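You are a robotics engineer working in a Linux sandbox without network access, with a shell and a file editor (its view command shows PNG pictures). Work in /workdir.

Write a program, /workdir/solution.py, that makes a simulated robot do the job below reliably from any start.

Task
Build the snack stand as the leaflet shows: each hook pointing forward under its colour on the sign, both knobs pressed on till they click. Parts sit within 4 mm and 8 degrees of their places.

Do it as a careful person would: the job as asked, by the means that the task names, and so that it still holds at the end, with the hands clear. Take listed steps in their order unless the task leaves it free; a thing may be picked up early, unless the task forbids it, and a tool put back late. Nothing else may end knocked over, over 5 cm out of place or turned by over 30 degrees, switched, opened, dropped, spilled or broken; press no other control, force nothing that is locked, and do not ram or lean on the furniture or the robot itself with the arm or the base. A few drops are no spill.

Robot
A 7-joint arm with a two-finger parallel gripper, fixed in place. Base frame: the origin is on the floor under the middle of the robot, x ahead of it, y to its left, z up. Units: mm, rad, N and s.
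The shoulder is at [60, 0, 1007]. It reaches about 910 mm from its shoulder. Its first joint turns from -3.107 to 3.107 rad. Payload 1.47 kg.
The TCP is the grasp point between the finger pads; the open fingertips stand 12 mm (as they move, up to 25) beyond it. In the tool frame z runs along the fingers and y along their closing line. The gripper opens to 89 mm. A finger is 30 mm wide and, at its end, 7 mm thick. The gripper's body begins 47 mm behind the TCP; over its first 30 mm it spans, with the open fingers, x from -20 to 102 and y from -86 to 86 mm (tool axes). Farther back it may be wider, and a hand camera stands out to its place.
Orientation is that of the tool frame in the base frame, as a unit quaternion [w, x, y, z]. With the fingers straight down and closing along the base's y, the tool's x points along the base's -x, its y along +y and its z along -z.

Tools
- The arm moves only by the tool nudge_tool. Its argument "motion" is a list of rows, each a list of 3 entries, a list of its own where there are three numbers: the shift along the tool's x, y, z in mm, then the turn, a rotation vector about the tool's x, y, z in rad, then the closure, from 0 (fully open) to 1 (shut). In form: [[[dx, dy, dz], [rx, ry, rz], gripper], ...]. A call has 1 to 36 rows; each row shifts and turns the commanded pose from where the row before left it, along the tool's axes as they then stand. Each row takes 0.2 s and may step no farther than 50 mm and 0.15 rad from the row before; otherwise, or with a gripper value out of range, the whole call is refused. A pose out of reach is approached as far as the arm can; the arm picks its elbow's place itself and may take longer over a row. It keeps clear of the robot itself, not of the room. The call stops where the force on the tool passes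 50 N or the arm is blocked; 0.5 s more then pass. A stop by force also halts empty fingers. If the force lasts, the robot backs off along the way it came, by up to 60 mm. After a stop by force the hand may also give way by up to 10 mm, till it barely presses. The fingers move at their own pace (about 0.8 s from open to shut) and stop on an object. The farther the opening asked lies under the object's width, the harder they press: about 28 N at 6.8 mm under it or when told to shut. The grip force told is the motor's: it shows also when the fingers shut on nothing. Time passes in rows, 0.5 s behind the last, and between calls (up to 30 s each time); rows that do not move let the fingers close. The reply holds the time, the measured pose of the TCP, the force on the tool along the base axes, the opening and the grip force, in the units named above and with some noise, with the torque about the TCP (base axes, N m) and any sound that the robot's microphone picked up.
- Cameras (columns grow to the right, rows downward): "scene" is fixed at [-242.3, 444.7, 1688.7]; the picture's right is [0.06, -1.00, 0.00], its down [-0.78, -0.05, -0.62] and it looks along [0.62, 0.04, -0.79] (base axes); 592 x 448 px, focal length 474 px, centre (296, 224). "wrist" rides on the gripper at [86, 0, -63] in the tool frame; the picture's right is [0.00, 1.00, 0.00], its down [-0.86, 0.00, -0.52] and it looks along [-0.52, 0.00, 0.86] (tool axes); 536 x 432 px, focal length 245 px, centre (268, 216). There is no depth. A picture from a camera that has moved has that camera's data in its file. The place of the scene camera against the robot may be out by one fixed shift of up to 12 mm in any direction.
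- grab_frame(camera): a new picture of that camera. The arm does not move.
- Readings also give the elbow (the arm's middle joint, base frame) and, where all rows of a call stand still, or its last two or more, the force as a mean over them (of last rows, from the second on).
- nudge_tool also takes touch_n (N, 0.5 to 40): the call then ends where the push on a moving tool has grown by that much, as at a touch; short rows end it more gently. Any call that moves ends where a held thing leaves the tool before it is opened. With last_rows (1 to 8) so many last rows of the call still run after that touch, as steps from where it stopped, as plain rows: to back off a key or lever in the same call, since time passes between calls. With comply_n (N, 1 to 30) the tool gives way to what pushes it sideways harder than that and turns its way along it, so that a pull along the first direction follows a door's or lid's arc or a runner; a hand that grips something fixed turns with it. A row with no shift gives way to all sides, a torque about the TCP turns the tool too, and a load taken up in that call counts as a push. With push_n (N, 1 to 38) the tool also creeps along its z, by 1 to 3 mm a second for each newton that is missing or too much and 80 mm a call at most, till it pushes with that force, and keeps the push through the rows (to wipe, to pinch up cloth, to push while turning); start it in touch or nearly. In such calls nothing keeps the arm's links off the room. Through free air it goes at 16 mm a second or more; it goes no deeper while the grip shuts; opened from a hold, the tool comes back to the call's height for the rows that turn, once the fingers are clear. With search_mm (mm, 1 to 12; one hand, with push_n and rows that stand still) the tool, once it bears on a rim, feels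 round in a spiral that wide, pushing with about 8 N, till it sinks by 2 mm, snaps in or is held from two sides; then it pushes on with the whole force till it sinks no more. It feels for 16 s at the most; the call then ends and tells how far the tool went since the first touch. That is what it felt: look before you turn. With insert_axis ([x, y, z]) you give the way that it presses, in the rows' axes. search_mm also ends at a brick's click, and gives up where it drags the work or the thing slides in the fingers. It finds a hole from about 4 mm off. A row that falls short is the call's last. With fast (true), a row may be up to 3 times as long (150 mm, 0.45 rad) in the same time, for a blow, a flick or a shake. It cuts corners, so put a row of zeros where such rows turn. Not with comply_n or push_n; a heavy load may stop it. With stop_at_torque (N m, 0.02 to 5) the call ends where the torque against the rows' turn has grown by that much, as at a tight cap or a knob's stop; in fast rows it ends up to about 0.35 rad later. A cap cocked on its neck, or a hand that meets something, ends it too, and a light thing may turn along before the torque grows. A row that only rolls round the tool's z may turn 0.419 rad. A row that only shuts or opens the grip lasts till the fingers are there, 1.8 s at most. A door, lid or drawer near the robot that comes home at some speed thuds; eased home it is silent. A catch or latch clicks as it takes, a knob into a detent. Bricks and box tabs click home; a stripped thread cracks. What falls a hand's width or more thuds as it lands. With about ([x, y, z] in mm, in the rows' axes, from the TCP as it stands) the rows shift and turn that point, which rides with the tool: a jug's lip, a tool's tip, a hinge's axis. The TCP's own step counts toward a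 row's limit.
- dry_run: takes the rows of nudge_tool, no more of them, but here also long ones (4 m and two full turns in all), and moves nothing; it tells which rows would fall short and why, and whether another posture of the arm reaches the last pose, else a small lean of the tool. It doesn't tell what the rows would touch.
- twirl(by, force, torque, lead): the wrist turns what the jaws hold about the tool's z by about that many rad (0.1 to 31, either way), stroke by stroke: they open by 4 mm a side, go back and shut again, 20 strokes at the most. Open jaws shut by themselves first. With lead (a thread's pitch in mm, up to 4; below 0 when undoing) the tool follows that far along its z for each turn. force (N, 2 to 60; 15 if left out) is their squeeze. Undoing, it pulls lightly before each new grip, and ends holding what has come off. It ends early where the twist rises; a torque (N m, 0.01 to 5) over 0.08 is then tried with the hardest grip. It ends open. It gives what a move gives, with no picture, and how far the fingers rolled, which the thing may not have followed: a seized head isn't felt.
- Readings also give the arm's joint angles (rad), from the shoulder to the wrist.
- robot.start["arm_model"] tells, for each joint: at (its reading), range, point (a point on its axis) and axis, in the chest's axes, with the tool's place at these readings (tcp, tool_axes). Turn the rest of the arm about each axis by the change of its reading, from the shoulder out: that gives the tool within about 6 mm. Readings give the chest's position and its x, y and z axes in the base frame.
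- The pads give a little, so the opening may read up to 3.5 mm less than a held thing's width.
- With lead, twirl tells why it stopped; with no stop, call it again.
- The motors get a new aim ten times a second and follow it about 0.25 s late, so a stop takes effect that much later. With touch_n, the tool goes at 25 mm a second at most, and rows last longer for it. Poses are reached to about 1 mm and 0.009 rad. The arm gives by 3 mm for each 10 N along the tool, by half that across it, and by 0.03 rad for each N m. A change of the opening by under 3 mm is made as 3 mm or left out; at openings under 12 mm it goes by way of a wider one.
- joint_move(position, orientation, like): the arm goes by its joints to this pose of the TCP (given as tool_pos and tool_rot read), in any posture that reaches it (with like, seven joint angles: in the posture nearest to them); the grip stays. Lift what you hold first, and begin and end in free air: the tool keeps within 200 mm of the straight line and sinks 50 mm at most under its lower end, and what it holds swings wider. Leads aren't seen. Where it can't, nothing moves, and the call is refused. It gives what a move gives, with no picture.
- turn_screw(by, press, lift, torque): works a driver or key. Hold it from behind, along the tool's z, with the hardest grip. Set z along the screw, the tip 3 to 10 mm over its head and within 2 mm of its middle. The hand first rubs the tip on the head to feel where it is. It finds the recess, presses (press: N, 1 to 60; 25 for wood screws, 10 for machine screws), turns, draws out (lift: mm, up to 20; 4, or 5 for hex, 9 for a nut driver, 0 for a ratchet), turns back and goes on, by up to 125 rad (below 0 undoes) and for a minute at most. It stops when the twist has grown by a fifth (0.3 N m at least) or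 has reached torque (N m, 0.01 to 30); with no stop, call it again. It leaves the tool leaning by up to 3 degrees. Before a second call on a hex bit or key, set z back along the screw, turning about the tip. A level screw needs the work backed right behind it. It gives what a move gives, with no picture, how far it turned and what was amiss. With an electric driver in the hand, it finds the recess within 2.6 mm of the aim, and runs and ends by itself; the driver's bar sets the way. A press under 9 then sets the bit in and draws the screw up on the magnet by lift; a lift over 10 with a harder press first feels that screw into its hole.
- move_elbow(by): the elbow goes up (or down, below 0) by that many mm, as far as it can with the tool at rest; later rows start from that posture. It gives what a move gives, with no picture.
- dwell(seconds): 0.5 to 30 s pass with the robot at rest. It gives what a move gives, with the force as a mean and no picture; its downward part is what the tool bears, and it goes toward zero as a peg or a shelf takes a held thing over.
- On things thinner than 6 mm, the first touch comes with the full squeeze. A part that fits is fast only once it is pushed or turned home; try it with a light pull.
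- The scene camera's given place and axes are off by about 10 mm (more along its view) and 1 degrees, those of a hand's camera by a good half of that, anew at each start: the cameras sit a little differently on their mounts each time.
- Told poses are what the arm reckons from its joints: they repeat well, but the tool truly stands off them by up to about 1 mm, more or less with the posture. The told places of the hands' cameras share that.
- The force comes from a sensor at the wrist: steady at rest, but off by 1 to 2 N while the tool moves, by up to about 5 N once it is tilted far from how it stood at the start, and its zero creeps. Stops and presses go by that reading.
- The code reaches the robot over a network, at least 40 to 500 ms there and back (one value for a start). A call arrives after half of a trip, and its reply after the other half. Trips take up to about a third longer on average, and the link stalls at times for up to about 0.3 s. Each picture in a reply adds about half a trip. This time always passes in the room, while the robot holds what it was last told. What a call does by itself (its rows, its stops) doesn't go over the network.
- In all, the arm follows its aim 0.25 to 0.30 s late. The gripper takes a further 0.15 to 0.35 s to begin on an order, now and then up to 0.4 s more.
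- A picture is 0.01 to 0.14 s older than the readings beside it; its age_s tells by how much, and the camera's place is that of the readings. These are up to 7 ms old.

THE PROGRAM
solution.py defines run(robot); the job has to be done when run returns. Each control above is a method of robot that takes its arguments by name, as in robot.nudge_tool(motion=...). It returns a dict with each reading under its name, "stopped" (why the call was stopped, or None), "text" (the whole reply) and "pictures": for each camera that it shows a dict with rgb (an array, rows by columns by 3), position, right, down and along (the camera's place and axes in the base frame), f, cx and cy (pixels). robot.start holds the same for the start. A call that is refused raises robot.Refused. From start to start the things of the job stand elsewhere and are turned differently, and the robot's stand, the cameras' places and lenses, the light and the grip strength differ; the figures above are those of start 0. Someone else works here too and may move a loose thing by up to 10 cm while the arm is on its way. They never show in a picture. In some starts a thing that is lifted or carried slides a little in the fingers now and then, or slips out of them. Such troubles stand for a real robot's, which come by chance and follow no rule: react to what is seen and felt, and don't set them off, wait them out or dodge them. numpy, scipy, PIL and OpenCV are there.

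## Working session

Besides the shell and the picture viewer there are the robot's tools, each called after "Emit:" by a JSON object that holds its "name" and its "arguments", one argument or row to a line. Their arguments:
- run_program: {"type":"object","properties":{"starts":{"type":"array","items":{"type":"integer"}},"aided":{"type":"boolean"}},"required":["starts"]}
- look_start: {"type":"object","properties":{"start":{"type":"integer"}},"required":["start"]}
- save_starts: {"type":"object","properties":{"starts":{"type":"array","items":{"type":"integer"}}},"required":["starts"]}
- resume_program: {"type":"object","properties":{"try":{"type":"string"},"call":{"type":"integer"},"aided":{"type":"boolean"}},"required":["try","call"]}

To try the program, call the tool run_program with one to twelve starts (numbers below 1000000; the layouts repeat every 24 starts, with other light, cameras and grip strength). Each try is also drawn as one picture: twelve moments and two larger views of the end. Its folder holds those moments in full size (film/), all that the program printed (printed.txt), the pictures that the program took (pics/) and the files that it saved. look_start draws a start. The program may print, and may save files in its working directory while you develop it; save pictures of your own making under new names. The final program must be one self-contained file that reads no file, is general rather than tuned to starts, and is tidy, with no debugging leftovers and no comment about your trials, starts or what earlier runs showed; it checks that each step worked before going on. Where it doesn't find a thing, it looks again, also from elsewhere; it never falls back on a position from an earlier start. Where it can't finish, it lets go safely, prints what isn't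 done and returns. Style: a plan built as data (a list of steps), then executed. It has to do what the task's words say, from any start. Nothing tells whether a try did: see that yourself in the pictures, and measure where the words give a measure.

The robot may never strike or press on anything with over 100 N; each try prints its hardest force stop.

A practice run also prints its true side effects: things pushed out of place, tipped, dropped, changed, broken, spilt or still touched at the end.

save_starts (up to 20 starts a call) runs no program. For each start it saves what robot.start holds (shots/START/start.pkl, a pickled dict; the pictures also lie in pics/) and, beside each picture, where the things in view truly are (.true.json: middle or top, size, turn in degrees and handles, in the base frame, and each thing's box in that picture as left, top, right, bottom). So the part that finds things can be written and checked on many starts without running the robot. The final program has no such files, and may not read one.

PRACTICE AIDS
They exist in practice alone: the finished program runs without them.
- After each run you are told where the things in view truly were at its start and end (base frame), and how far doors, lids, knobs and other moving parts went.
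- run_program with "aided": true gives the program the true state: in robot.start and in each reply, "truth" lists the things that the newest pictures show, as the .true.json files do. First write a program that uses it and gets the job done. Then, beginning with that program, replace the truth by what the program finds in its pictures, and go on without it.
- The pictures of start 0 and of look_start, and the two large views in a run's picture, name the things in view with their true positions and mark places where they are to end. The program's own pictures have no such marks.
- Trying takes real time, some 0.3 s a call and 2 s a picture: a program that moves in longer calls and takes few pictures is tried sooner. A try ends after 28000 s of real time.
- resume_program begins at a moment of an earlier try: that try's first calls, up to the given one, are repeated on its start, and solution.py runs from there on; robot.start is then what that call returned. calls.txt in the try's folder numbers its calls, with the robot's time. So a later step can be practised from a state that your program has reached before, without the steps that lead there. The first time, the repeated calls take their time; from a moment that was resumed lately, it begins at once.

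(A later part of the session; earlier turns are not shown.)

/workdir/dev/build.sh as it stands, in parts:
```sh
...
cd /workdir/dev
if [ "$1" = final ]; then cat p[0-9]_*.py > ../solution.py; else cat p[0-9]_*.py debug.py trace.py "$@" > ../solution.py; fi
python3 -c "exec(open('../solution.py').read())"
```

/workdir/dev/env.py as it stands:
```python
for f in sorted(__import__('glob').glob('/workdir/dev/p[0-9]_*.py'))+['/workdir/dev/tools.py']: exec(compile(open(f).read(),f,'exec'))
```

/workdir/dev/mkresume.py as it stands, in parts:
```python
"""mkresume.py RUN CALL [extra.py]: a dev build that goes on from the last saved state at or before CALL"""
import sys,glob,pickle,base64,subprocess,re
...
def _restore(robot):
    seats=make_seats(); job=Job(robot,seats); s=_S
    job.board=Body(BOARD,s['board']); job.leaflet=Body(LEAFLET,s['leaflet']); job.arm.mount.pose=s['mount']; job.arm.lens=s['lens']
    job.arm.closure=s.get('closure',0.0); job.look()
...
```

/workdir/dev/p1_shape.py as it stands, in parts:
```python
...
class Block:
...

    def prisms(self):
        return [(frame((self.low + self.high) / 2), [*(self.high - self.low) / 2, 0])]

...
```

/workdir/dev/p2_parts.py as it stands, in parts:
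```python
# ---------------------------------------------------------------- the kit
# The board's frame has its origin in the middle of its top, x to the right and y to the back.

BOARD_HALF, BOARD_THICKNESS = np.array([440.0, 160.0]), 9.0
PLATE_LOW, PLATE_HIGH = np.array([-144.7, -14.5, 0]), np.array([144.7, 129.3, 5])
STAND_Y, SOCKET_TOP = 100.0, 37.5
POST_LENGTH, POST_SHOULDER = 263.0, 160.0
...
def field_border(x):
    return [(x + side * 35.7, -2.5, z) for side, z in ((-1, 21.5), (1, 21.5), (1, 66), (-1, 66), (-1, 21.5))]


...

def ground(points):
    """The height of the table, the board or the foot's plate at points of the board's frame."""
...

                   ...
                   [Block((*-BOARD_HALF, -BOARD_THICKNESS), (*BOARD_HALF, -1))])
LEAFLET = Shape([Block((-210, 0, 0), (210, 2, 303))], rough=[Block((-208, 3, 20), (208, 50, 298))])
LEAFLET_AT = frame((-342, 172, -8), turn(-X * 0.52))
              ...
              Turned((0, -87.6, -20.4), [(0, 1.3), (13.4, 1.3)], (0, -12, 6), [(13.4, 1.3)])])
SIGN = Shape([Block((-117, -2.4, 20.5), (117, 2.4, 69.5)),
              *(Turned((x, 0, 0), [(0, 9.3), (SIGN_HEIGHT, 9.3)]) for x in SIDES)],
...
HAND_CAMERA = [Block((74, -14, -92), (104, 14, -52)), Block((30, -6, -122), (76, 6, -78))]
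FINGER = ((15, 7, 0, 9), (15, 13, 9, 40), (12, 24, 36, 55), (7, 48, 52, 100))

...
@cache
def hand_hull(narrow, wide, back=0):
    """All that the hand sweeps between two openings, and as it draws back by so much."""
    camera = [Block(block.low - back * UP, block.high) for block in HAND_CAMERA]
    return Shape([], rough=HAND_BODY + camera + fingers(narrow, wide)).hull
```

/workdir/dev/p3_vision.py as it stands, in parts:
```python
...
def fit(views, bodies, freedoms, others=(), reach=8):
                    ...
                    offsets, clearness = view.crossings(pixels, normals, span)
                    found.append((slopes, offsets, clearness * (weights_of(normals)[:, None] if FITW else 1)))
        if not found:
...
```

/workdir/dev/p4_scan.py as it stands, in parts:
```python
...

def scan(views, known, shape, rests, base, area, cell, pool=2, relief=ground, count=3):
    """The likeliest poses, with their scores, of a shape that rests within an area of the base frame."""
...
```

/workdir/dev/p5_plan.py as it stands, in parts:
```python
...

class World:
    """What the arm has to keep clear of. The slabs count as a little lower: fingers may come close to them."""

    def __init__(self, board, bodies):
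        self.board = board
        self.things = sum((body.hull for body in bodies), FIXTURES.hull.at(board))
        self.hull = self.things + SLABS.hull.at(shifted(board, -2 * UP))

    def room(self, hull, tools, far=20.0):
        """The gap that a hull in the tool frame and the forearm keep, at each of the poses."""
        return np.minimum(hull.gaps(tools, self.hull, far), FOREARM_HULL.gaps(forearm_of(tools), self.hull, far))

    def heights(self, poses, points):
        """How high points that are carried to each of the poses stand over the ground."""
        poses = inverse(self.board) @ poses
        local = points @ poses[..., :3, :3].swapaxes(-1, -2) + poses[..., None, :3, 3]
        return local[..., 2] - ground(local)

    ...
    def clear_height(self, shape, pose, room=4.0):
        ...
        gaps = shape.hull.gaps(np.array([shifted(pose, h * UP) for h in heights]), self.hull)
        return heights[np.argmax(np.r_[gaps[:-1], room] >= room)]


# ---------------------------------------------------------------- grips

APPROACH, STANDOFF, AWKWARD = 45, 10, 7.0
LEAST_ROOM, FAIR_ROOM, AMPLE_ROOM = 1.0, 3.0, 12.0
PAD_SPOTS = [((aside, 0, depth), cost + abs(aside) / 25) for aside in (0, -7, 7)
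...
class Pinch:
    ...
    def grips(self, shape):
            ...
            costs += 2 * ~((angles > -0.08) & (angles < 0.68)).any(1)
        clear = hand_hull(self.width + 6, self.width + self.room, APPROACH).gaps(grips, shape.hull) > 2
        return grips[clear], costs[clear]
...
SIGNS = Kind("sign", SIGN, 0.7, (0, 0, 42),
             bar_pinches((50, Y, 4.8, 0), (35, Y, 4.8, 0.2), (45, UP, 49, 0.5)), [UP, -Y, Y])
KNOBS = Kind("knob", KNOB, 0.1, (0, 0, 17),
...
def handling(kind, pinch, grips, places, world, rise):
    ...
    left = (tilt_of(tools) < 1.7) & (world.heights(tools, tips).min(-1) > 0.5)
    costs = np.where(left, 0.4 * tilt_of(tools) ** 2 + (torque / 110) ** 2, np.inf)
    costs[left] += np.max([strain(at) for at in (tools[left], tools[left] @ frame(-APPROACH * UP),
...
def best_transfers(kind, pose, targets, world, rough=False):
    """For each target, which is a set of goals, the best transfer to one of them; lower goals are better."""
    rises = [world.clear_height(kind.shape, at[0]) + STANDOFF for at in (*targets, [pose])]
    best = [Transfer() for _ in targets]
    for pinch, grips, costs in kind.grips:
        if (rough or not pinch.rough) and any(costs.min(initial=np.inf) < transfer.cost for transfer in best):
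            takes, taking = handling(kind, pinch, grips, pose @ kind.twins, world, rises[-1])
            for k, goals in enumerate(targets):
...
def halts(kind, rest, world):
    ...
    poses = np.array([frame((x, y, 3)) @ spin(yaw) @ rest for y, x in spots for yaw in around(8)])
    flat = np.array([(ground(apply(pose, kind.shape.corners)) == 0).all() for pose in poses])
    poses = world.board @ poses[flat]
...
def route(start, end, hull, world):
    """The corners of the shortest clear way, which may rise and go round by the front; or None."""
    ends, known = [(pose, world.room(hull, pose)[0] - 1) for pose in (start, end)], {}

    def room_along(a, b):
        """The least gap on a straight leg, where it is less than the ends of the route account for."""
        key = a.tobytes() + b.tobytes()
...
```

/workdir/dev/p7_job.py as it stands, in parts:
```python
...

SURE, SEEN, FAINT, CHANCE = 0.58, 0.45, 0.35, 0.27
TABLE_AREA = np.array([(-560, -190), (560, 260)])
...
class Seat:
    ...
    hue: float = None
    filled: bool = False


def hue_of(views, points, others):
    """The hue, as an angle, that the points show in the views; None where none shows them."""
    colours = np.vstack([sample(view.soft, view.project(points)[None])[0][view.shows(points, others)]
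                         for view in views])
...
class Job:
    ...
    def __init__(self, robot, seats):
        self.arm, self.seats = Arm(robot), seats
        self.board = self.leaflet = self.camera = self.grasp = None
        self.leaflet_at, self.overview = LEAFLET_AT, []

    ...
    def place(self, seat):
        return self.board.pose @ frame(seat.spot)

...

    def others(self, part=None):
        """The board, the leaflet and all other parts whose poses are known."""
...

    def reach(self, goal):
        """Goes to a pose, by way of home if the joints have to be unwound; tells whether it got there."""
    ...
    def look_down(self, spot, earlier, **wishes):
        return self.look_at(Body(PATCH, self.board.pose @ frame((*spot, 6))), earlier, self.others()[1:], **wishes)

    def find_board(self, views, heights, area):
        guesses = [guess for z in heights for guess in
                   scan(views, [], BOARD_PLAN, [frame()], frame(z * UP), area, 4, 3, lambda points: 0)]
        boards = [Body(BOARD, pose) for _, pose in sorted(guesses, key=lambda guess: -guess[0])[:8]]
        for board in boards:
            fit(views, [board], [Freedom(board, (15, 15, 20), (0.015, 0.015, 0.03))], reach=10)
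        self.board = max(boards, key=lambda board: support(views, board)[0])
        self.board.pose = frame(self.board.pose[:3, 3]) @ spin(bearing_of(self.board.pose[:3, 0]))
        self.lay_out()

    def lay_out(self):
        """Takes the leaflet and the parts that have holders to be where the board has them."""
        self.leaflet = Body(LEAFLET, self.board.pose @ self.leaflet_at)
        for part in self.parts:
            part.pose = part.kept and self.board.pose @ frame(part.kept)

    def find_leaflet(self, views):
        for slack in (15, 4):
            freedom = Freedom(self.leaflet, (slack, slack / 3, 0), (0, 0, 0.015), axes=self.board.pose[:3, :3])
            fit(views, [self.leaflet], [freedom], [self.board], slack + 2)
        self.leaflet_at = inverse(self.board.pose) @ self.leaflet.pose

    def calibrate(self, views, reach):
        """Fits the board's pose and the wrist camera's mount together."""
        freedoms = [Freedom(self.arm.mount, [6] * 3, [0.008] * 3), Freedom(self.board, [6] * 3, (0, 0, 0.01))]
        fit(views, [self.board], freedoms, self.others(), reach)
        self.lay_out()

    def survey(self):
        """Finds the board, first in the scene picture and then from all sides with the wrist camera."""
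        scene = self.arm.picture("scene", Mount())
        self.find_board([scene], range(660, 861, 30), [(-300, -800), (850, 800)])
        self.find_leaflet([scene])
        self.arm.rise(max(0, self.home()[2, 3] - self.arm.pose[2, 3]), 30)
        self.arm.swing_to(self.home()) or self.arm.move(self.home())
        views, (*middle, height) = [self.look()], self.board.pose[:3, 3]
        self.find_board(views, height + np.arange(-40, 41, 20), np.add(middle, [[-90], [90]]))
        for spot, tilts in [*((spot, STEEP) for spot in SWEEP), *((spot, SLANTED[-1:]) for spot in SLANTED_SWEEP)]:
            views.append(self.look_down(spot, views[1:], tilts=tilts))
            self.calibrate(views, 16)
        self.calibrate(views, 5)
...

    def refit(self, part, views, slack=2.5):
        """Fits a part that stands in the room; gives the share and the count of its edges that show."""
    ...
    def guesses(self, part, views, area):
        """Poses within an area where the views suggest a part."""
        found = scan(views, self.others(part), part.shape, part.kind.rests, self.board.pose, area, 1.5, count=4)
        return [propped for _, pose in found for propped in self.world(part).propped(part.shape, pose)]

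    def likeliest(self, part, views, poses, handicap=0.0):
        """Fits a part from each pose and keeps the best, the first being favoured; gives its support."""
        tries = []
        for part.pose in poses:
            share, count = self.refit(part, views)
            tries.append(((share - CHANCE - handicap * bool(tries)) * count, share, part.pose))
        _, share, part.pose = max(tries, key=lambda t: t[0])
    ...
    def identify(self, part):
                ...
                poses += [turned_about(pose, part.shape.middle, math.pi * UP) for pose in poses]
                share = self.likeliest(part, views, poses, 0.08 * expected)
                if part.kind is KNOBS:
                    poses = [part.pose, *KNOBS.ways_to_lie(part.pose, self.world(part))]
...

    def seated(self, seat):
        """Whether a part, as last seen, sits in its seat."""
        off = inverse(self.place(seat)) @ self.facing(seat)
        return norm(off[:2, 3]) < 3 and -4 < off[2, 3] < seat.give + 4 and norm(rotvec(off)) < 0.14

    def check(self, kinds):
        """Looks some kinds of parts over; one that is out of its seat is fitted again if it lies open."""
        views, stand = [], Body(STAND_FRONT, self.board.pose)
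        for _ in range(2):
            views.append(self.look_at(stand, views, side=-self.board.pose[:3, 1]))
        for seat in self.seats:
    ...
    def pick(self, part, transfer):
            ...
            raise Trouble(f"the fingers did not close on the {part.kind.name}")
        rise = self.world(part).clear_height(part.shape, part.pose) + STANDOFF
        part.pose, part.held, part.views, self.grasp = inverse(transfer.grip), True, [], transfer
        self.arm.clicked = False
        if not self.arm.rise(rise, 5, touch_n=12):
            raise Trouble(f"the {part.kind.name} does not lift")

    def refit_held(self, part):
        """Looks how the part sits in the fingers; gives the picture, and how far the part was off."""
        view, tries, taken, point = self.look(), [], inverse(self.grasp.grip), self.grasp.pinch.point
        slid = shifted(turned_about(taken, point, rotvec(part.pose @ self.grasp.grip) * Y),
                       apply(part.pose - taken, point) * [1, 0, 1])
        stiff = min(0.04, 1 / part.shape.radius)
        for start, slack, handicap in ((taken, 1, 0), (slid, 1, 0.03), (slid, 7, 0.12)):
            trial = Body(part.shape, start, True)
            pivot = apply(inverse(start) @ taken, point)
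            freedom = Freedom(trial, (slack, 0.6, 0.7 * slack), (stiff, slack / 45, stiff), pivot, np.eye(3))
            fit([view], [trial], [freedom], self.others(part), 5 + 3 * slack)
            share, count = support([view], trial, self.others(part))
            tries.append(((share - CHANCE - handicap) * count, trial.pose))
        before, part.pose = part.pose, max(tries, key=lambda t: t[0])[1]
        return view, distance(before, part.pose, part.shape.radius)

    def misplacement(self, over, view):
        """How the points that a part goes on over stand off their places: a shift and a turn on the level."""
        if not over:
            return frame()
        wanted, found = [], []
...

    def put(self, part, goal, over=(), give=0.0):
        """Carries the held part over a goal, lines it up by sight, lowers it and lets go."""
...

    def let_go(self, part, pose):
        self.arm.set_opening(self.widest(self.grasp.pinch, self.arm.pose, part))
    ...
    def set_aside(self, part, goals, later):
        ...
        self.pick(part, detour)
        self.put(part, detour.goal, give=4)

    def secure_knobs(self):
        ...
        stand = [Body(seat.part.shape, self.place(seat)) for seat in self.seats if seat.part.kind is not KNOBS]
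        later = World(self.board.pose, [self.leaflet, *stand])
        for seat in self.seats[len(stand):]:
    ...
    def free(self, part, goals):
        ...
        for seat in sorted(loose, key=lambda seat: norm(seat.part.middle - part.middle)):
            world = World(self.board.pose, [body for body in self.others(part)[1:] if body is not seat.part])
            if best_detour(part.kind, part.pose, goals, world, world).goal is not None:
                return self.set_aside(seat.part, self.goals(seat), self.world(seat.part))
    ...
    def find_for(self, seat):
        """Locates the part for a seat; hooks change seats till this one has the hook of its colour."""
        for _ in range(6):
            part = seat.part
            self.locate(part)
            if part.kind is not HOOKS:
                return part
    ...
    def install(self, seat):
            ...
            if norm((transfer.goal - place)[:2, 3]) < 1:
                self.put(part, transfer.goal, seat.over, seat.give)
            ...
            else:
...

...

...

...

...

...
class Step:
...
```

View /workdir/v/m.png

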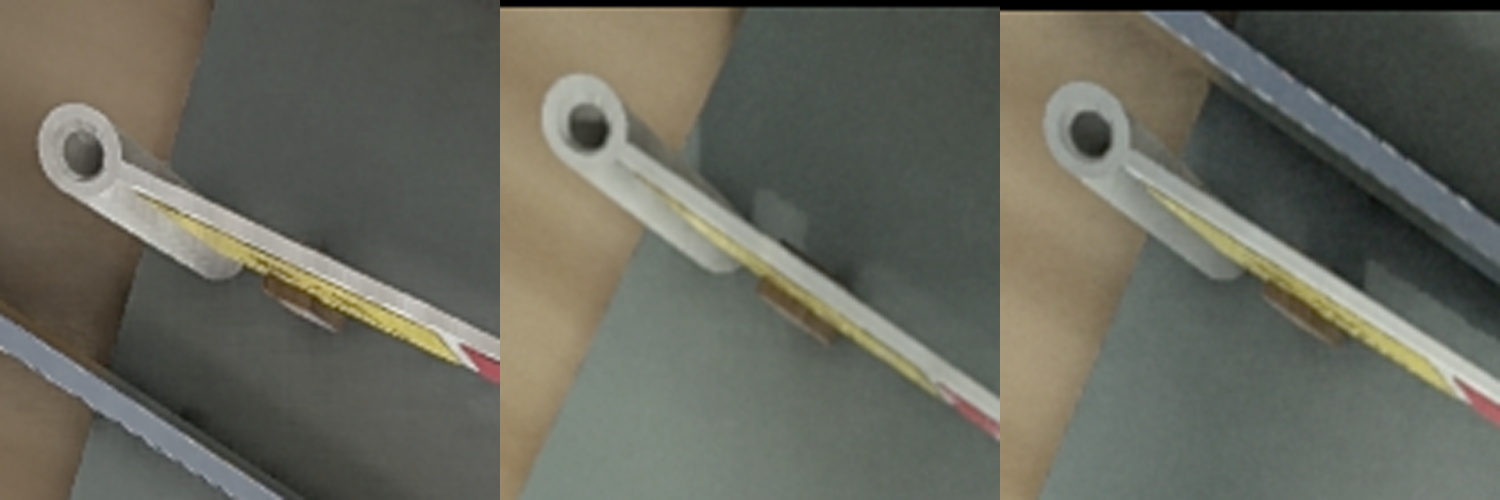

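```bash
cd /workdir/dev; cat > /tmp/e2.py <<'E'
exec(open('/tmp/sub.py').read())
# ---- shapes
sub('p1_shape.py',("""    def prisms(self):
        return [(frame((self.low""","""    def covers(self, points):
        return ((points > self.low) & (points < self.high))[..., :2].all(-1)

    def prisms(self):
        return [(frame((self.low"""))
sub('p2_parts.py',
("# The board's frame has its origin in the middle of its top, x to the right and y to the back.\n",
 "# The board's frame has its origin in the middle of its top, x to the right and y to the back.\n"
 "# The foot's frame is the same as long as the foot stands where the board has it.\n"),
("PLATE_LOW, PLATE_HIGH = np.array([-144.7, -14.5, 0]), np.array([144.7, 129.3, 5])\nSTAND_Y, SOCKET_TOP = 100.0, 37.5",
 "PLATE_THICKNESS, STAND_Y, SOCKET_TOP = 5.0, 100.0, 37.5"),
("((-1, 21.5), (1, 21.5), (1, 66), (-1, 66), (-1, 21.5))","((-1, 22), (1, 22), (1, 66), (-1, 66), (-1, 22))"),
("Block((-117, -2.4, 20.5), (117, 2.4, 69.5))","Block((-117, -2.4, 18), (117, 2.4, 69.7))"),
("""def hand_hull(narrow, wide, back=0):
    \"\"\"All that the hand sweeps between two openings, and as it draws back by so much.\"\"\"
    camera = [Block(block.low - back * UP, block.high) for block in HAND_CAMERA]
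    return Shape([], rough=HAND_BODY + camera + fingers(narrow, wide)).hull
""","""def hand_hull(narrow, wide, back=0, webbed=True):
    \"\"\"All that the hand sweeps between two openings and as it draws back; a web fills it behind the pads.\"\"\"
    camera = [Block(block.low - back * UP, block.high) for block in HAND_CAMERA]
    web = [Block((-12, -wide / 2 - 1, -45), (12, wide / 2 + 1, -12))] * webbed
    return Shape([], rough=HAND_BODY + camera + web + fingers(narrow, wide)).hull
"""))
cut('p2_parts.py','def ground(points):','LEAFLET = Shape','''SLAB = Block((*-BOARD_HALF, -BOARD_THICKNESS), (*BOARD_HALF, 0))
TABLE = Block((-700, -300, -40), (700, 500, -BOARD_THICKNESS))
FIXTURES = Shape([Block((-440, 152, 0), (440, 160, 25)), Block((180, 16, 0), (400, 24, 33)),
                  *(Turned(at, [(0, 16), (30, 16)]) for at in POSTS_KEPT),
                  *holders(-70, 5, 10), *holders(60, 3, 30)],
                 rough=[Block((-700, 330, 0), (700, 500, 600))])
BOARD = Shape([SLAB, *FIXTURES.solids], [TABLE_RIM])
PLATE = Block((-144.7, -14.5, 0), (144.7, 129.3, PLATE_THICKNESS))
SOCKETS = Shape([Turned((x, STAND_Y, 0), [(PLATE_THICKNESS, 14), (SOCKET_TOP, 14)]) for x in SIDES])
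FOOT = Shape([PLATE, *SOCKETS.solids], [ring((x, STAND_Y, SOCKET_TOP), r) for x in SIDES for r in (8.3, 10.1)])
SETTING = Shape(BOARD.solids + FOOT.solids, BOARD.marks + FOOT.marks)
SETTING_PLAN = Shape([], [rectangle(-BOARD_HALF, (440, 152)), *[rectangle(PLATE.low, PLATE.high)] * 2],
                     [Block(SLAB.low, SLAB.high - UP)])
''')
sub('p3_vision.py',("clearness * (weights_of(normals)[:, None] if FITW else 1)","clearness * (weights_of(normals)[:, None] if FITW else 1)"))
sub('p4_scan.py',("pool=2, relief=ground, count=3","pool=2, relief=lambda points: 0, count=3"))
# ---- planning
cut('p5_plan.py','class World:','    def room(self','''class World:
    """What the arm has to keep clear of. The ground counts as a little lower: fingers may come close to it."""

    def __init__(self, board, foot, bodies):
        self.board, self.into_foot = board, inverse(foot) @ board
        self.things = sum((body.hull for body in bodies), FIXTURES.hull.at(board) + SOCKETS.hull.at(foot))
        slabs = Shape([SLAB, TABLE]).hull.at(board) + Shape([PLATE]).hull.at(foot)
        self.hull = self.things + slabs.at(frame(-2 * UP))

    def ground(self, points):
        """The height of the table, the board or the foot's plate at points of the board's frame."""
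        return np.where(PLATE.covers(apply(self.into_foot, points)), PLATE_THICKNESS,
                        np.where(SLAB.covers(points), 0, -BOARD_THICKNESS))

''')
sub('p5_plan.py',
("return local[..., 2] - ground(local)","return local[..., 2] - self.ground(local)"),
("""        return heights[np.argmax(np.r_[gaps[:-1], room] >= room)]
""","""        return heights[np.argmax(np.r_[gaps[:-1], room] >= room)]

    def lift(self, shape, pose):
        \"\"\"How far to lift a part; from a low place, so far that it stays clear if it slides in the fingers.\"\"\"
        clear = self.clear_height(shape, pose)
        return clear + STANDOFF + SAG * (clear < 60)
"""),
("APPROACH, STANDOFF, AWKWARD = 45, 10, 7.0","APPROACH, STANDOFF, SAG, AWKWARD = 45, 10, 35, 7.0"),
("hand_hull(self.width + 6, self.width + self.room, APPROACH).gaps","hand_hull(self.width + 6, self.width + self.room, APPROACH, False).gaps"),
("(45, UP, 49, 0.5)","(44, UP, 52, 0.5)"),
("(torque / 110) ** 2","(torque / 95) ** 4"),
("    rises = [world.clear_height(kind.shape, at[0]) + STANDOFF for at in (*targets, [pose])]\n",
 "    lift = world.lift(kind.shape, pose)\n    rises = [world.clear_height(kind.shape, goals[0]) + STANDOFF for goals in targets]\n"),
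("pose @ kind.twins, world, rises[-1])","pose @ kind.twins, world, lift)"),
("(ground(apply(pose, kind.shape.corners)) == 0)","(world.ground(apply(pose, kind.shape.corners)) == 0)"),
("""    ends, known = [(pose, world.room(hull, pose)[0] - 1) for pose in (start, end)], {}
""","""    ends, known = [(pose, world.room(hull, pose)[0] - 1) for pose in (start, end)], {}
    if ends[1][1] < -2:
        return None
"""))
# ---- job
sub('p7_job.py',
("SURE, SEEN, FAINT, CHANCE = 0.58, 0.45, 0.35, 0.27","SURE, SEEN, FAINT, CHANCE = 0.52, 0.42, 0.32, 0.22"),
("self.board = self.leaflet = self.camera = self.grasp = None\n        self.leaflet_at, self.overview = LEAFLET_AT, []",
 "self.board = self.foot = self.leaflet = self.camera = self.grasp = None\n        self.leaflet_at, self.overview, self.putting_back = LEAFLET_AT, [], False"),
("return self.board.pose @ frame(seat.spot)","return self.foot.pose @ frame(seat.spot)"))
cut('p7_job.py','    def others(self, part=None):','    def reach(self, goal):','''    def others(self, *but):
        """The board, the foot, the leaflet and the parts whose poses are known."""
        bodies = [self.board, self.foot, self.leaflet, *self.parts]
        return [body for body in bodies if body.pose is not None and body not in but]

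    def world(self, *but):
        bodies = [body for body in self.others(self.board, self.foot, *but) if not body.held]
        return World(self.board.pose, self.foot.pose, bodies)

    def hand(self, *tools):
        """The hull of the hand and what it holds, also where that may slide to with the tool at some poses."""
        opening = round(self.arm.opening)
        places = [frame(), *(frame(-SAG * tool[2, :3]) for tool in tools)] if self.held else []
        return sum((self.held.hull.at(place) for place in places), hand_hull(opening, opening))

    def travel(self, goal):
        """Goes to a pose by a clear route, feeling its way where that is narrow; tells whether there was one."""
        start, world = self.arm.pose, self.world()
        hand, wide = self.hand(), self.hand(start, goal)
        roomy = self.held and world.room(wide, start)[0] > 0
        corners = (roomy and route(start, goal, wide, world)) or route(start, goal, hand, world)
        for corner in corners or ():
            gaps = world.room(hand, np.array([self.arm.pose, *between(self.arm.pose, corner, 14)]))
            if gaps[0] > 15:
                self.arm.straighten()
            last = self.arm.pose
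            if gaps.min() > ROUTE_ROOM or norm(rotvec(inverse(last) @ corner)) > 0.2:
                self.arm.move(corner)
            elif not self.arm.move(corner, stride=10, touch_n=5):
                self.arm.move(blend(self.arm.pose, last, 15 / max(distance(self.arm.pose, last), 15)))
                raise Trouble("the hand met something on its way")
        return corners is not None

''')
sub('p7_job.py',
("earlier, self.others()[1:], **wishes)","earlier, self.others(self.board), **wishes)"))
cut('p7_job.py','    def find_board(self','    def refit(self, part','''    def find_board(self, views, heights, area):
        guesses = [guess for z in heights for guess in scan(views, [], SETTING_PLAN, [frame()], frame(z * UP), area, 4, 3)]
        trials = [Body(SETTING, pose) for _, pose in sorted(guesses, key=lambda guess: -guess[0])[:8]]
        for trial in trials:
            fit(views, [trial], [Freedom(trial, (15, 15, 20), (0.015, 0.015, 0.03))], reach=10)
        pose = max(trials, key=lambda trial: support(views, trial)[0]).pose
        self.lay_out(frame(pose[:3, 3]) @ spin(bearing_of(pose[:3, 0])))

    def lay_out(self, pose):
        """Takes the board to be at a pose, and all that has a place of its own to be there."""
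        self.board, self.foot, self.leaflet = Body(BOARD, pose), Body(FOOT, pose), Body(LEAFLET, pose @ self.leaflet_at)
        for part in self.parts:
            part.pose = part.kept and pose @ frame(part.kept)

    def find_leaflet(self, views):
        for slack in (15, 4):
            freedom = Freedom(self.leaflet, (slack, slack / 3, 0), (0, 0, 0.015), axes=self.board.pose[:3, :3])
            fit(views, [self.leaflet], [freedom], [self.board], slack + 2)
        self.leaflet_at = inverse(self.board.pose) @ self.leaflet.pose

    def calibrate(self, views, reach):
        """Fits the board's pose and the wrist camera's mount together; gives the support for them."""
        setting, others = Body(SETTING, self.board.pose), self.others(self.board, self.foot)
        freedoms = [Freedom(self.arm.mount, [6] * 3, [0.008] * 3), Freedom(setting, [6] * 3, (0, 0, 0.01))]
        fit(views, [setting], freedoms, others, reach)
        self.lay_out(setting.pose)
        return support(views, setting, others)[0]

    def survey(self):
        """Finds the board, first in the scene picture and then from all sides with the wrist camera."""
        scene = self.arm.picture("scene", Mount())
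        self.find_board([scene], range(660, 861, 30), [(-300, -800), (850, 800)])
        self.find_leaflet([scene])
        self.arm.rise(max(0, self.home()[2, 3] - self.arm.pose[2, 3]), 30)
        self.arm.swing_to(self.home()) or self.arm.move(self.home())
        views, (*middle, height) = [self.look()], self.board.pose[:3, 3]
        self.find_board(views, height + np.arange(-40, 41, 20), np.add(middle, [[-90], [90]]))
        for spot, tilts in [*((spot, STEEP) for spot in SWEEP), *((spot, SLANTED[-1:]) for spot in SLANTED_SWEEP)]:
            views.append(self.look_down(spot, views[1:], tilts=tilts))
            self.calibrate(views, 16)
        if self.calibrate(views, 5) < SEEN:
            raise Trouble("the board is not found")
        fit([scene], [self.board, self.foot], [Freedom(scene.mount, [10] * 3, [0.015] * 3)], self.others(), 20)
        self.find_leaflet([scene, *views])
        lenses = [inverse(view.tool) @ view.told for view in views]
        self.arm.lens = reduce(lambda mean, k: blend(mean, lenses[k], 1 / (k + 1)), range(len(lenses)), lenses[0])
        self.overview = views[1:]

    def follow(self, base, riders, view):
        """Moves the board or the foot, with what it bears, where a view shows it pushed; tells whether it was."""
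        others, poses = self.others(base), [base.pose]
        known = support([view], base, others)[0]
        if known < SEEN and base is self.foot:
            rest, area = frame(-FOOT.middle * [1, 1, 0]), [(-150, -90), (150, 120)]
            poses += [pose for _, pose in scan([view], others, FOOT, [rest], self.board.pose, area, 2)]
        trials = [Body(base.shape, pose) for pose in poses]
        for trial in trials:
            freedom = Freedom(trial, (10, 10, 0), (0, 0, 10 / base.shape.radius), base.shape.middle)
            fit([view], [trial], [freedom], others, 24)
        (share, count), pose = max(((support([view], t, others), t.pose) for t in trials), key=lambda t: t[0])
        if share < max(SEEN, known + 0.2) or count < 30 or distance(base.pose, pose) < 3.5:
            return False
        for body in (*riders, base):
            body.pose = pose @ inverse(base.pose) @ body.pose
        return True

    def follow_foot(self, view):
        return self.follow(self.foot, [seat.part for seat in self.seats if seat.filled], view)

''')
sub('p7_job.py',
("""        found = scan(views, self.others(part), part.shape, part.kind.rests, self.board.pose, area, 1.5, count=4)
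        return [propped for _, pose in found for propped in self.world(part).propped(part.shape, pose)]
""","""        world = self.world(part)
        found = scan(views, self.others(part), part.shape, part.kind.rests, world.board, area, 1.5, 2, world.ground, 4)
        return [propped for _, pose in found for propped in world.propped(part.shape, pose)]
"""),
("""        tries = []
        for part.pose in poses:
            share, count = self.refit(part, views)
""","""        tries, world = [], self.world(part)
        for part.pose in poses:
            share, count = self.refit(part, views)
            share *= world.heights(part.pose, part.shape.corners).min() > -8
"""),
("""                share = self.likeliest(part, views, poses, 0.08 * expected)
                if part.kind is KNOBS:""","""                if part.kind is HOOKS and expected:
                    poses += [thought @ frame(along * X) for along in range(-100, 101, 8)]
                share = self.likeliest(part, views, poses, 0.08 * expected)
                if part.kind is KNOBS:"""),
("""    def seated(self, seat):
        \"\"\"Whether a part, as last seen, sits in its seat.\"\"\"
        off = inverse(self.place(seat)) @ self.facing(seat)
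        return norm(off[:2, 3]) < 3 and""","""    def seated(self, seat, tolerance=4.0):
        \"\"\"Whether a part, as last seen, sits in its seat.\"\"\"
        off = inverse(self.place(seat)) @ self.facing(seat)
        return abs(off[0, 3]) < tolerance and abs(off[1, 3]) < 4 and"""),
("Body(STAND_FRONT, self.board.pose)","Body(STAND_FRONT, self.foot.pose)"),
("side=-self.board.pose[:3, 1]))","side=-self.foot.pose[:3, 1]))"),
("""        rise = self.world(part).clear_height(part.shape, part.pose) + STANDOFF
        part.pose, part.held""","""        lift = self.world(part).lift(part.shape, part.pose)
        part.pose, part.held"""),
("""        if not self.arm.rise(rise, 5, touch_n=12):
""","""        if not self.arm.rise(lift, 5, touch_n=12):
            self.arm.move(take, stride=4, touch_n=12)
            self.let_go(part, before)
"""))
cut('p7_job.py','    def refit_held(self','    def misplacement(','''    def refit_held(self, part):
        """Looks how the part sits in the fingers; gives the picture, and how far the part was off."""
        view, tries, taken, point = self.look(), [], inverse(self.grasp.grip), self.grasp.pinch.point
        last = shifted(turned_about(taken, point, rotvec(part.pose @ self.grasp.grip) * Y),
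                       apply(part.pose - taken, point) * [1, 0, 1])
        downs = np.unique([unit(-tool[2, :3] * [1, 0, 1]).round(1) for tool in (self.grasp.take, view.tool)], axis=0)
        slid = [shifted(taken, way * down) for down in downs for way in range(7, SAG + 8, 7)]
        slid = [pose for pose in slid if part.shape.hull.gaps(pose, BETWEEN_PADS)[0] < 0]
        stiff = min(0.04, 1 / part.shape.radius)
        for start, slack, handicap in [(taken, 1, 0), (last, 1, 1), (last, 7, 4), *((pose, 2.5, 3) for pose in slid)]:
            trial = Body(part.shape, start, True)
            turns = (stiff, (slack if slack > 3 else 1.5) / 45, stiff)
            freedom = Freedom(trial, (slack, 0.6, 0.7 * slack), turns, apply(inverse(start) @ taken, point), np.eye(3))
            fit([view], [trial], [freedom], self.others(part), round(5 + 3 * slack))
            share, count = support([view], trial, self.others(part))
            tries.append(((share - CHANCE) * count - handicap, trial.pose))
        before, part.pose = part.pose, max(tries, key=lambda t: t[0])[1]
        return view, distance(before, part.pose, part.shape.radius)

''')
cut('p7_job.py','    def put(self, part','    def let_go(','''    def put(self, part, goal, seat=None):
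        """Carries the held part over a goal, in a seat or not, lines it up by sight, lowers it and lets go."""
        rise, over = self.world().clear_height(part.shape, goal), seat.over if seat else []
        above = shifted(goal, (rise + STANDOFF) * UP)
        for offset in [-50 * self.foot.pose[:3, 1]] * bool(rise > 10) + [SAG * UP]:
            tool = shifted(above, offset) @ inverse(part.pose)
            if self.world().room(self.hand(tool), tool)[0] > 4 and self.reach(tool):
                view = self.refit_held(part)[0]
                if seat and self.follow_foot(view):
                    raise Trouble("the stand has been moved")
                break
        for hop in HOPS:
            for _ in range(3):
                self.go(above @ inverse(part.pose))
                view, off = self.refit_held(part)
                if off < 3:
                    break
            target = shifted(self.misplacement(over, view) @ goal, self.foot.pose[:3, :2] @ hop)
            tool = shifted(target, rise * UP) @ inverse(part.pose)
            self.arm.move(tool, stride=4, touch_n=4)
            entries = [apply(self.place(other), point) for other, point in over] or [target[:3, 3]]
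            entries = np.array(entries) * [1, 1, 0] + target[2, 3] * UP
            self.arm.line_up(tool, apply(part.pose @ inverse(target), entries))
            left = self.lower(part, goal, rise)
            if seat.admits(left + (goal - self.place(seat))[2, 3]) if seat else left < (4 if rise > 10 else 30):
                return self.let_go(part, goal)
            self.arm.rise(above[2, 3] - (self.arm.pose @ part.pose)[2, 3], 8)
        raise Trouble(f"the {part.kind.name} does not go in")

''')
sub('p7_job.py',
("""    filled: bool = False
""","""    filled: bool = False

    def admits(self, height):
        \"\"\"Whether a part that was lowered to so high over the seat may be let go.\"\"\"
        return -7 < height < max(self.give, self.slide) + 4
"""),
("self.put(part, detour.goal, give=4)","self.put(part, detour.goal)"),
("later = World(self.board.pose, [self.leaflet, *stand])","later = World(self.board.pose, self.foot.pose, [self.leaflet, *stand])"),
("            world = World(self.board.pose, [body for body in self.others(part)[1:] if body is not seat.part])\n","            world = self.world(part, seat.part)\n"),
("""        for _ in range(6):
            part, place = self.find_for(seat), self.place(seat)
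            if self.seated(seat):
""","""        for attempt in range(6):
            part, place = self.find_for(seat), self.place(seat)
            if self.seated(seat, min(2 + attempt / 2, 3.5) if part.kind is HOOKS else 4):
"""),
("self.put(part, transfer.goal, seat.over, seat.give)","self.put(part, transfer.goal, seat)"),
("self.put(part, transfer.goal, give=4)","self.put(part, transfer.goal)"),
("(x, STAND_Y, POST_SEAT))","(x, STAND_Y, POST_SEAT), slide=18)"),
("(0, STAND_Y, RAIL_SEAT), tips)","(0, STAND_Y, RAIL_SEAT), tips, slide=18)"))
cut('p7_job.py','    def regroup(self):','    def lose(','''    def regroup(self):
        """Gets ready for a step: puts back a part that is still held, goes home and looks round."""
        part = self.held
        if part and not self.grasp.pinch.holds(self.arm.opening):
            self.lose(part)
        elif part and self.putting_back:
            self.arm.rise(-400, 5, touch_n=4)
            self.let_go(part, self.arm.pose @ part.pose)
            part.fallen = True
        elif part:
            self.putting_back = True
            self.put(part, self.grasp.take @ inverse(self.grasp.grip))
        self.putting_back = False
        if self.arm.lens is not None:
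            self.go_home()
            view = self.look()
            self.follow(self.board, self.others(self.board, self.leaflet), view)
            self.follow_foot(view)
        for part in self.parts:
            if part.fallen:
                self.locate(part)
                part.fallen = False

''')
cut('p7_job.py','    def leave(self):','\n\n# ---------------------------------------------------------------- the plan','''    def leave(self):
        """Ends with empty fingers and the hand clear."""
        for _ in range(4):
            for part in self.parts:
                part.fallen = False
            with suppress(Trouble):
                return self.regroup()
''')
sub('p2_parts.py',("FINGER = (","BETWEEN_PADS = Shape([Block((-13, -2, -12), (13, 2, 22))]).hull\nFINGER = ("))
# ---- dev tools
sub('tools.py',("o.board=Body(BOARD,s['board']);","o.board=Body(BOARD,s['board']); o.foot=Body(FOOT,s.get('foot',s['board']));"),
("lambda p=None:[o.board,o.leaflet]+","lambda p=None:[o.board,o.foot,o.leaflet]+"))
sub('trace.py',("dict(board=job.board.pose,","dict(board=job.board.pose,foot=job.foot.pose,"),
("'support %.2f'%support(v,j.board,j.others())[0]))","'support %.2f'%r))"),
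("'support %.2f'%support(v,j.board)[0]))","'support %.2f'%support(v,Body(SETTING,j.board.pose))[0]))"),
("_wrap(Job,'go_home'","_wrap(Job,'follow',lambda j,r,b,*a:r and print('FOLLOWED','foot' if b is j.foot else 'board',b.pose[:3,3],_rel(j,j.foot.pose)))\n_wrap(Job,'go_home'"))
sub('mkresume.py',("job.board=Body(BOARD,s['board']);","job.board=Body(BOARD,s['board']); job.foot=Body(FOOT,s.get('foot',s['board']));"))
E
python3 /tmp/e2.py && ./build.sh && grep -n "World(\|ground(\|PLATE_\(LOW\|HIGH\)\|SLABS" t_*.py p7_job.py | cut -c1-160; cat t_plan.py; cat t_fall.py
```

```text
t_edge.py:25:        W=World(S.board.pose,O[1:])
t_fall.py:10:    W=World(B,fixed+[q for _,q in parts if q is not p])
t_plan.py:26:    later=World(B,fixed+[Body(k.shape,B@frame(s)) for (k,_),s in zip(parts,seats) if k is not KNOBS])
t_plan.py:30:            W=World(B,fixed+[q for _,q in parts if q is not p]); d=best_detour(kind,p.pose,goals,W,later)
t_plan.py:35:            W=World(B,fixed+[q for _,q in parts if q is not p]); goals=B@frame(seat)@kind.twins
t_plan.py:46:            t=pressing_pose(apply(p.pose,30*UP),World(B,fixed+[q for _,q in parts if q is not p])); print('      press',t is not None and desc(B,t)
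p7_job.py:93:        return World(self.board.pose, self.foot.pose, bodies)
p7_job.py:493:        later = World(self.board.pose, self.foot.pose, [self.leaflet, *stand])
exec(open('/workdir/dev/env.py').read())
def setup(n,flip=0):
    B=true_board(n); T=truth_of(n)
    fixed=[Body(LEAFLET,B@shifted(LEAFLET_AT,[{17:2.4,22:15,5:-21,6:21}.get(n,0),{17:-2.6}.get(n,0),0]))]
    parts=[(POSTS,Body(POST,B@frame(a))) for a in POSTS_KEPT]
    for t in T:
        if t['name']=='hook rail': parts.append((RAILS,Body(RAIL,frame([*t['centre'][:2],t['centre'][2]-11],turn(UP*math.radians(t['yaw']))))))
    parts+=[(HOOKS,Body(HOOK,B@frame(HOOKS_KEPT[k]))) for k in (2,0,1)]+[(SIGNS,Body(SIGN,B@frame(SIGN_KEPT)))]
    for t in T:
        if t['name']=='end knob':
            A=turn(UP*(math.radians(t['yaw'])+flip))@turn(Y*math.radians(t['tilt'])); parts.append((KNOBS,Body(KNOB,frame(np.array(t['centre'])+.3*UP-A[:,2]*14,A))))
    seats=[(x,STAND_Y,POST_SEAT) for x in SIDES]+[(0,STAND_Y,RAIL_SEAT)]+[(x,STAND_Y,HOOK_SEAT) for x in FIELDS]+[(0,STAND_Y,SIGN_SEAT)]+[(x,STAND_Y,KNOB_SEAT) for x in SIDES]
    return B,fixed,parts,seats
def desc(B,tool):
    t=inverse(B)@tool; lr=lean_and_roll(tool)
    return f"{t[:3,3].round().astype(int).tolist()} tilt {tilt_of(tool):.2f} roll {lr[3]-bearing_of(B[:3,1]):.1f} s={strain(tool):.1f}"
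def show(B,kind,p,tr,W,tag=''):
    put=tr.goal@tr.grip
    r0,r1=W.clear_height(kind.shape,p)+10,W.clear_height(kind.shape,tr.goal)+10
    hull=hand_hull(tr.pinch.width,tr.pinch.width)+kind.shape.hull.at(inverse(tr.grip))
    r=route(shifted(tr.take,r0*UP),shifted(put,r1*UP),hull,W)
    print(f"   {tag}{kind.name} c={tr.cost:.1f} {tr.pinch.point if kind is not KNOBS else (tr.pinch.room,tr.pinch.across.round(1).tolist())} | {desc(B,tr.take)} | {desc(B,put)} route {None if r is None else len(r)}")
if __name__=='__main__':
  for n in map(int,sys.argv[1:]):
    B,fixed,parts,seats=setup(n%100,math.pi*(n>=100)); print('START',n,len(parts),B[:3,3].round())
    later=World(B,fixed+[Body(k.shape,B@frame(s)) for (k,_),s in zip(parts,seats) if k is not KNOBS])
    for (kind,p),seat in list(zip(parts,seats))[7:]:
        goals=B@frame(seat)@kind.twins
        if not (np.abs(apply(inverse(B),p.middle)[:2])<BOARD_HALF-22).all() or best_transfer(kind,p.pose,goals,later).cost>7:
            W=World(B,fixed+[q for _,q in parts if q is not p]); d=best_detour(kind,p.pose,goals,W,later)
            if d.goal is None: print('   EARLY NONE',rel(B,p.pose))
            else: show(B,kind,p.pose,d,W,'early '); p.pose=d.goal
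    for (kind,p),seat in zip(parts,seats):
        if kind is KNOBS or (kind in (RAILS,SIGNS) and n<100):
            W=World(B,fixed+[q for _,q in parts if q is not p]); goals=B@frame(seat)@kind.twins
            for _ in range(3):
                tr=best_transfer(kind,p.pose,goals,W)
                if tr.cost>7:
                    d=best_detour(kind,p.pose,goals,W,W,[goals@spin(math.pi)])
                    if d.cost<tr.cost: show(B,kind,p.pose,d,W,'detour '); p.pose=d.goal; continue
                if tr.goal is None: print('   NONE',kind.name,rel(B,p.pose))
                elif tr.cost>1.5: show(B,kind,p.pose,tr,W)
                break
        p.pose=B@frame(seat)
        if kind is KNOBS:
            t=pressing_pose(apply(p.pose,30*UP),World(B,fixed+[q for _,q in parts if q is not p])); print('      press',t is not None and desc(B,t))
"""t_fall.py seed count kinds...: can the planner recover parts from random fallen poses?"""
exec(open('/workdir/dev/t_plan.py').read().split("if __name__")[0])
import time,pickle
def case(seed,name):
    r=np.random.default_rng(seed); n=int(r.choice([0,1,2,5,6,7,12,17,22,23]))
    B,fixed,parts,seats=setup(n)
    ks=[k for k,(kind,_) in enumerate(parts) if kind.name==name]; k=int(r.choice(ks)); kind,p=parts[k]
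    start=apply(inverse(B),p.middle)
    for (_,q),s in zip(parts[:k],seats): q.pose=B@frame(s)
    W=World(B,fixed+[q for _,q in parts if q is not p])
    while True:
        at=start+r.random()*(np.array(seats[k])+[0,-30,0]-start); sp={'post':90,'rail':40,'sign':50,'hook':55,'knob':90}[name]
        at=np.r_[at[:2]+sp*r.normal(size=2),0]
        if at[1]<-170 or at[1]>240 or abs(at[0])>520: continue
        rest=kind.rests[r.integers(len(kind.rests))]
        if name=='sign': rest=kind.rests[r.integers(1,3)]
        if name=='knob' and r.random()<.5: rest=kind.rests[0]
        pose=W.grounded(kind.shape,B@frame(at)@spin(r.random()*7)@rest)
        ps=W.propped(kind.shape,pose)
        if ps and (ps[0] is pose and kind.shape.hull.gaps(pose,W.things)[0]>-1 or ps[0] is not pose and name!='knob' and norm(rotvec(inverse(pose)@ps[0]))<.45): break
    return n,B,kind,ps[0],np.concatenate([B@frame(np.add(seats[k],h*UP))@kind.twins for h in sorted({0,25*(name=='sign')})]),W,ps[0] is not pose
if __name__=='__main__':
  for seed in range(int(sys.argv[1]),int(sys.argv[1])+int(sys.argv[2])):
    for name in sys.argv[3:]:
        n,B,kind,pose,goals,W,lean=case(seed,name); t=time.time(); txt=f"{name} seed {seed} n={n} at {apply(inverse(B),apply(pose,kind.shape.middle)).round().tolist()} up {pose[2,:3].round(2).tolist()} {'lean' if lean else ''}:"
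        for hop in range(6):
            tr=best_transfer(kind,pose,goals,W)
            if tr.cost>AWKWARD:
                d=best_detour(kind,pose,goals,W,W,[goals@spin(math.pi)])
                if d.cost<tr.cost: txt+=f" via({d.cost:.0f},{d.pinch.point},{'R' if d.pinch.rough else ''})"; pose=d.goal; continue
            txt+=' NOGRIP' if tr.goal is None else f' ok {tr.cost:.1f}'; break
        else: txt+=' LOOP'
        print(txt,f'{time.time()-t:.0f}s',flush=True)
```

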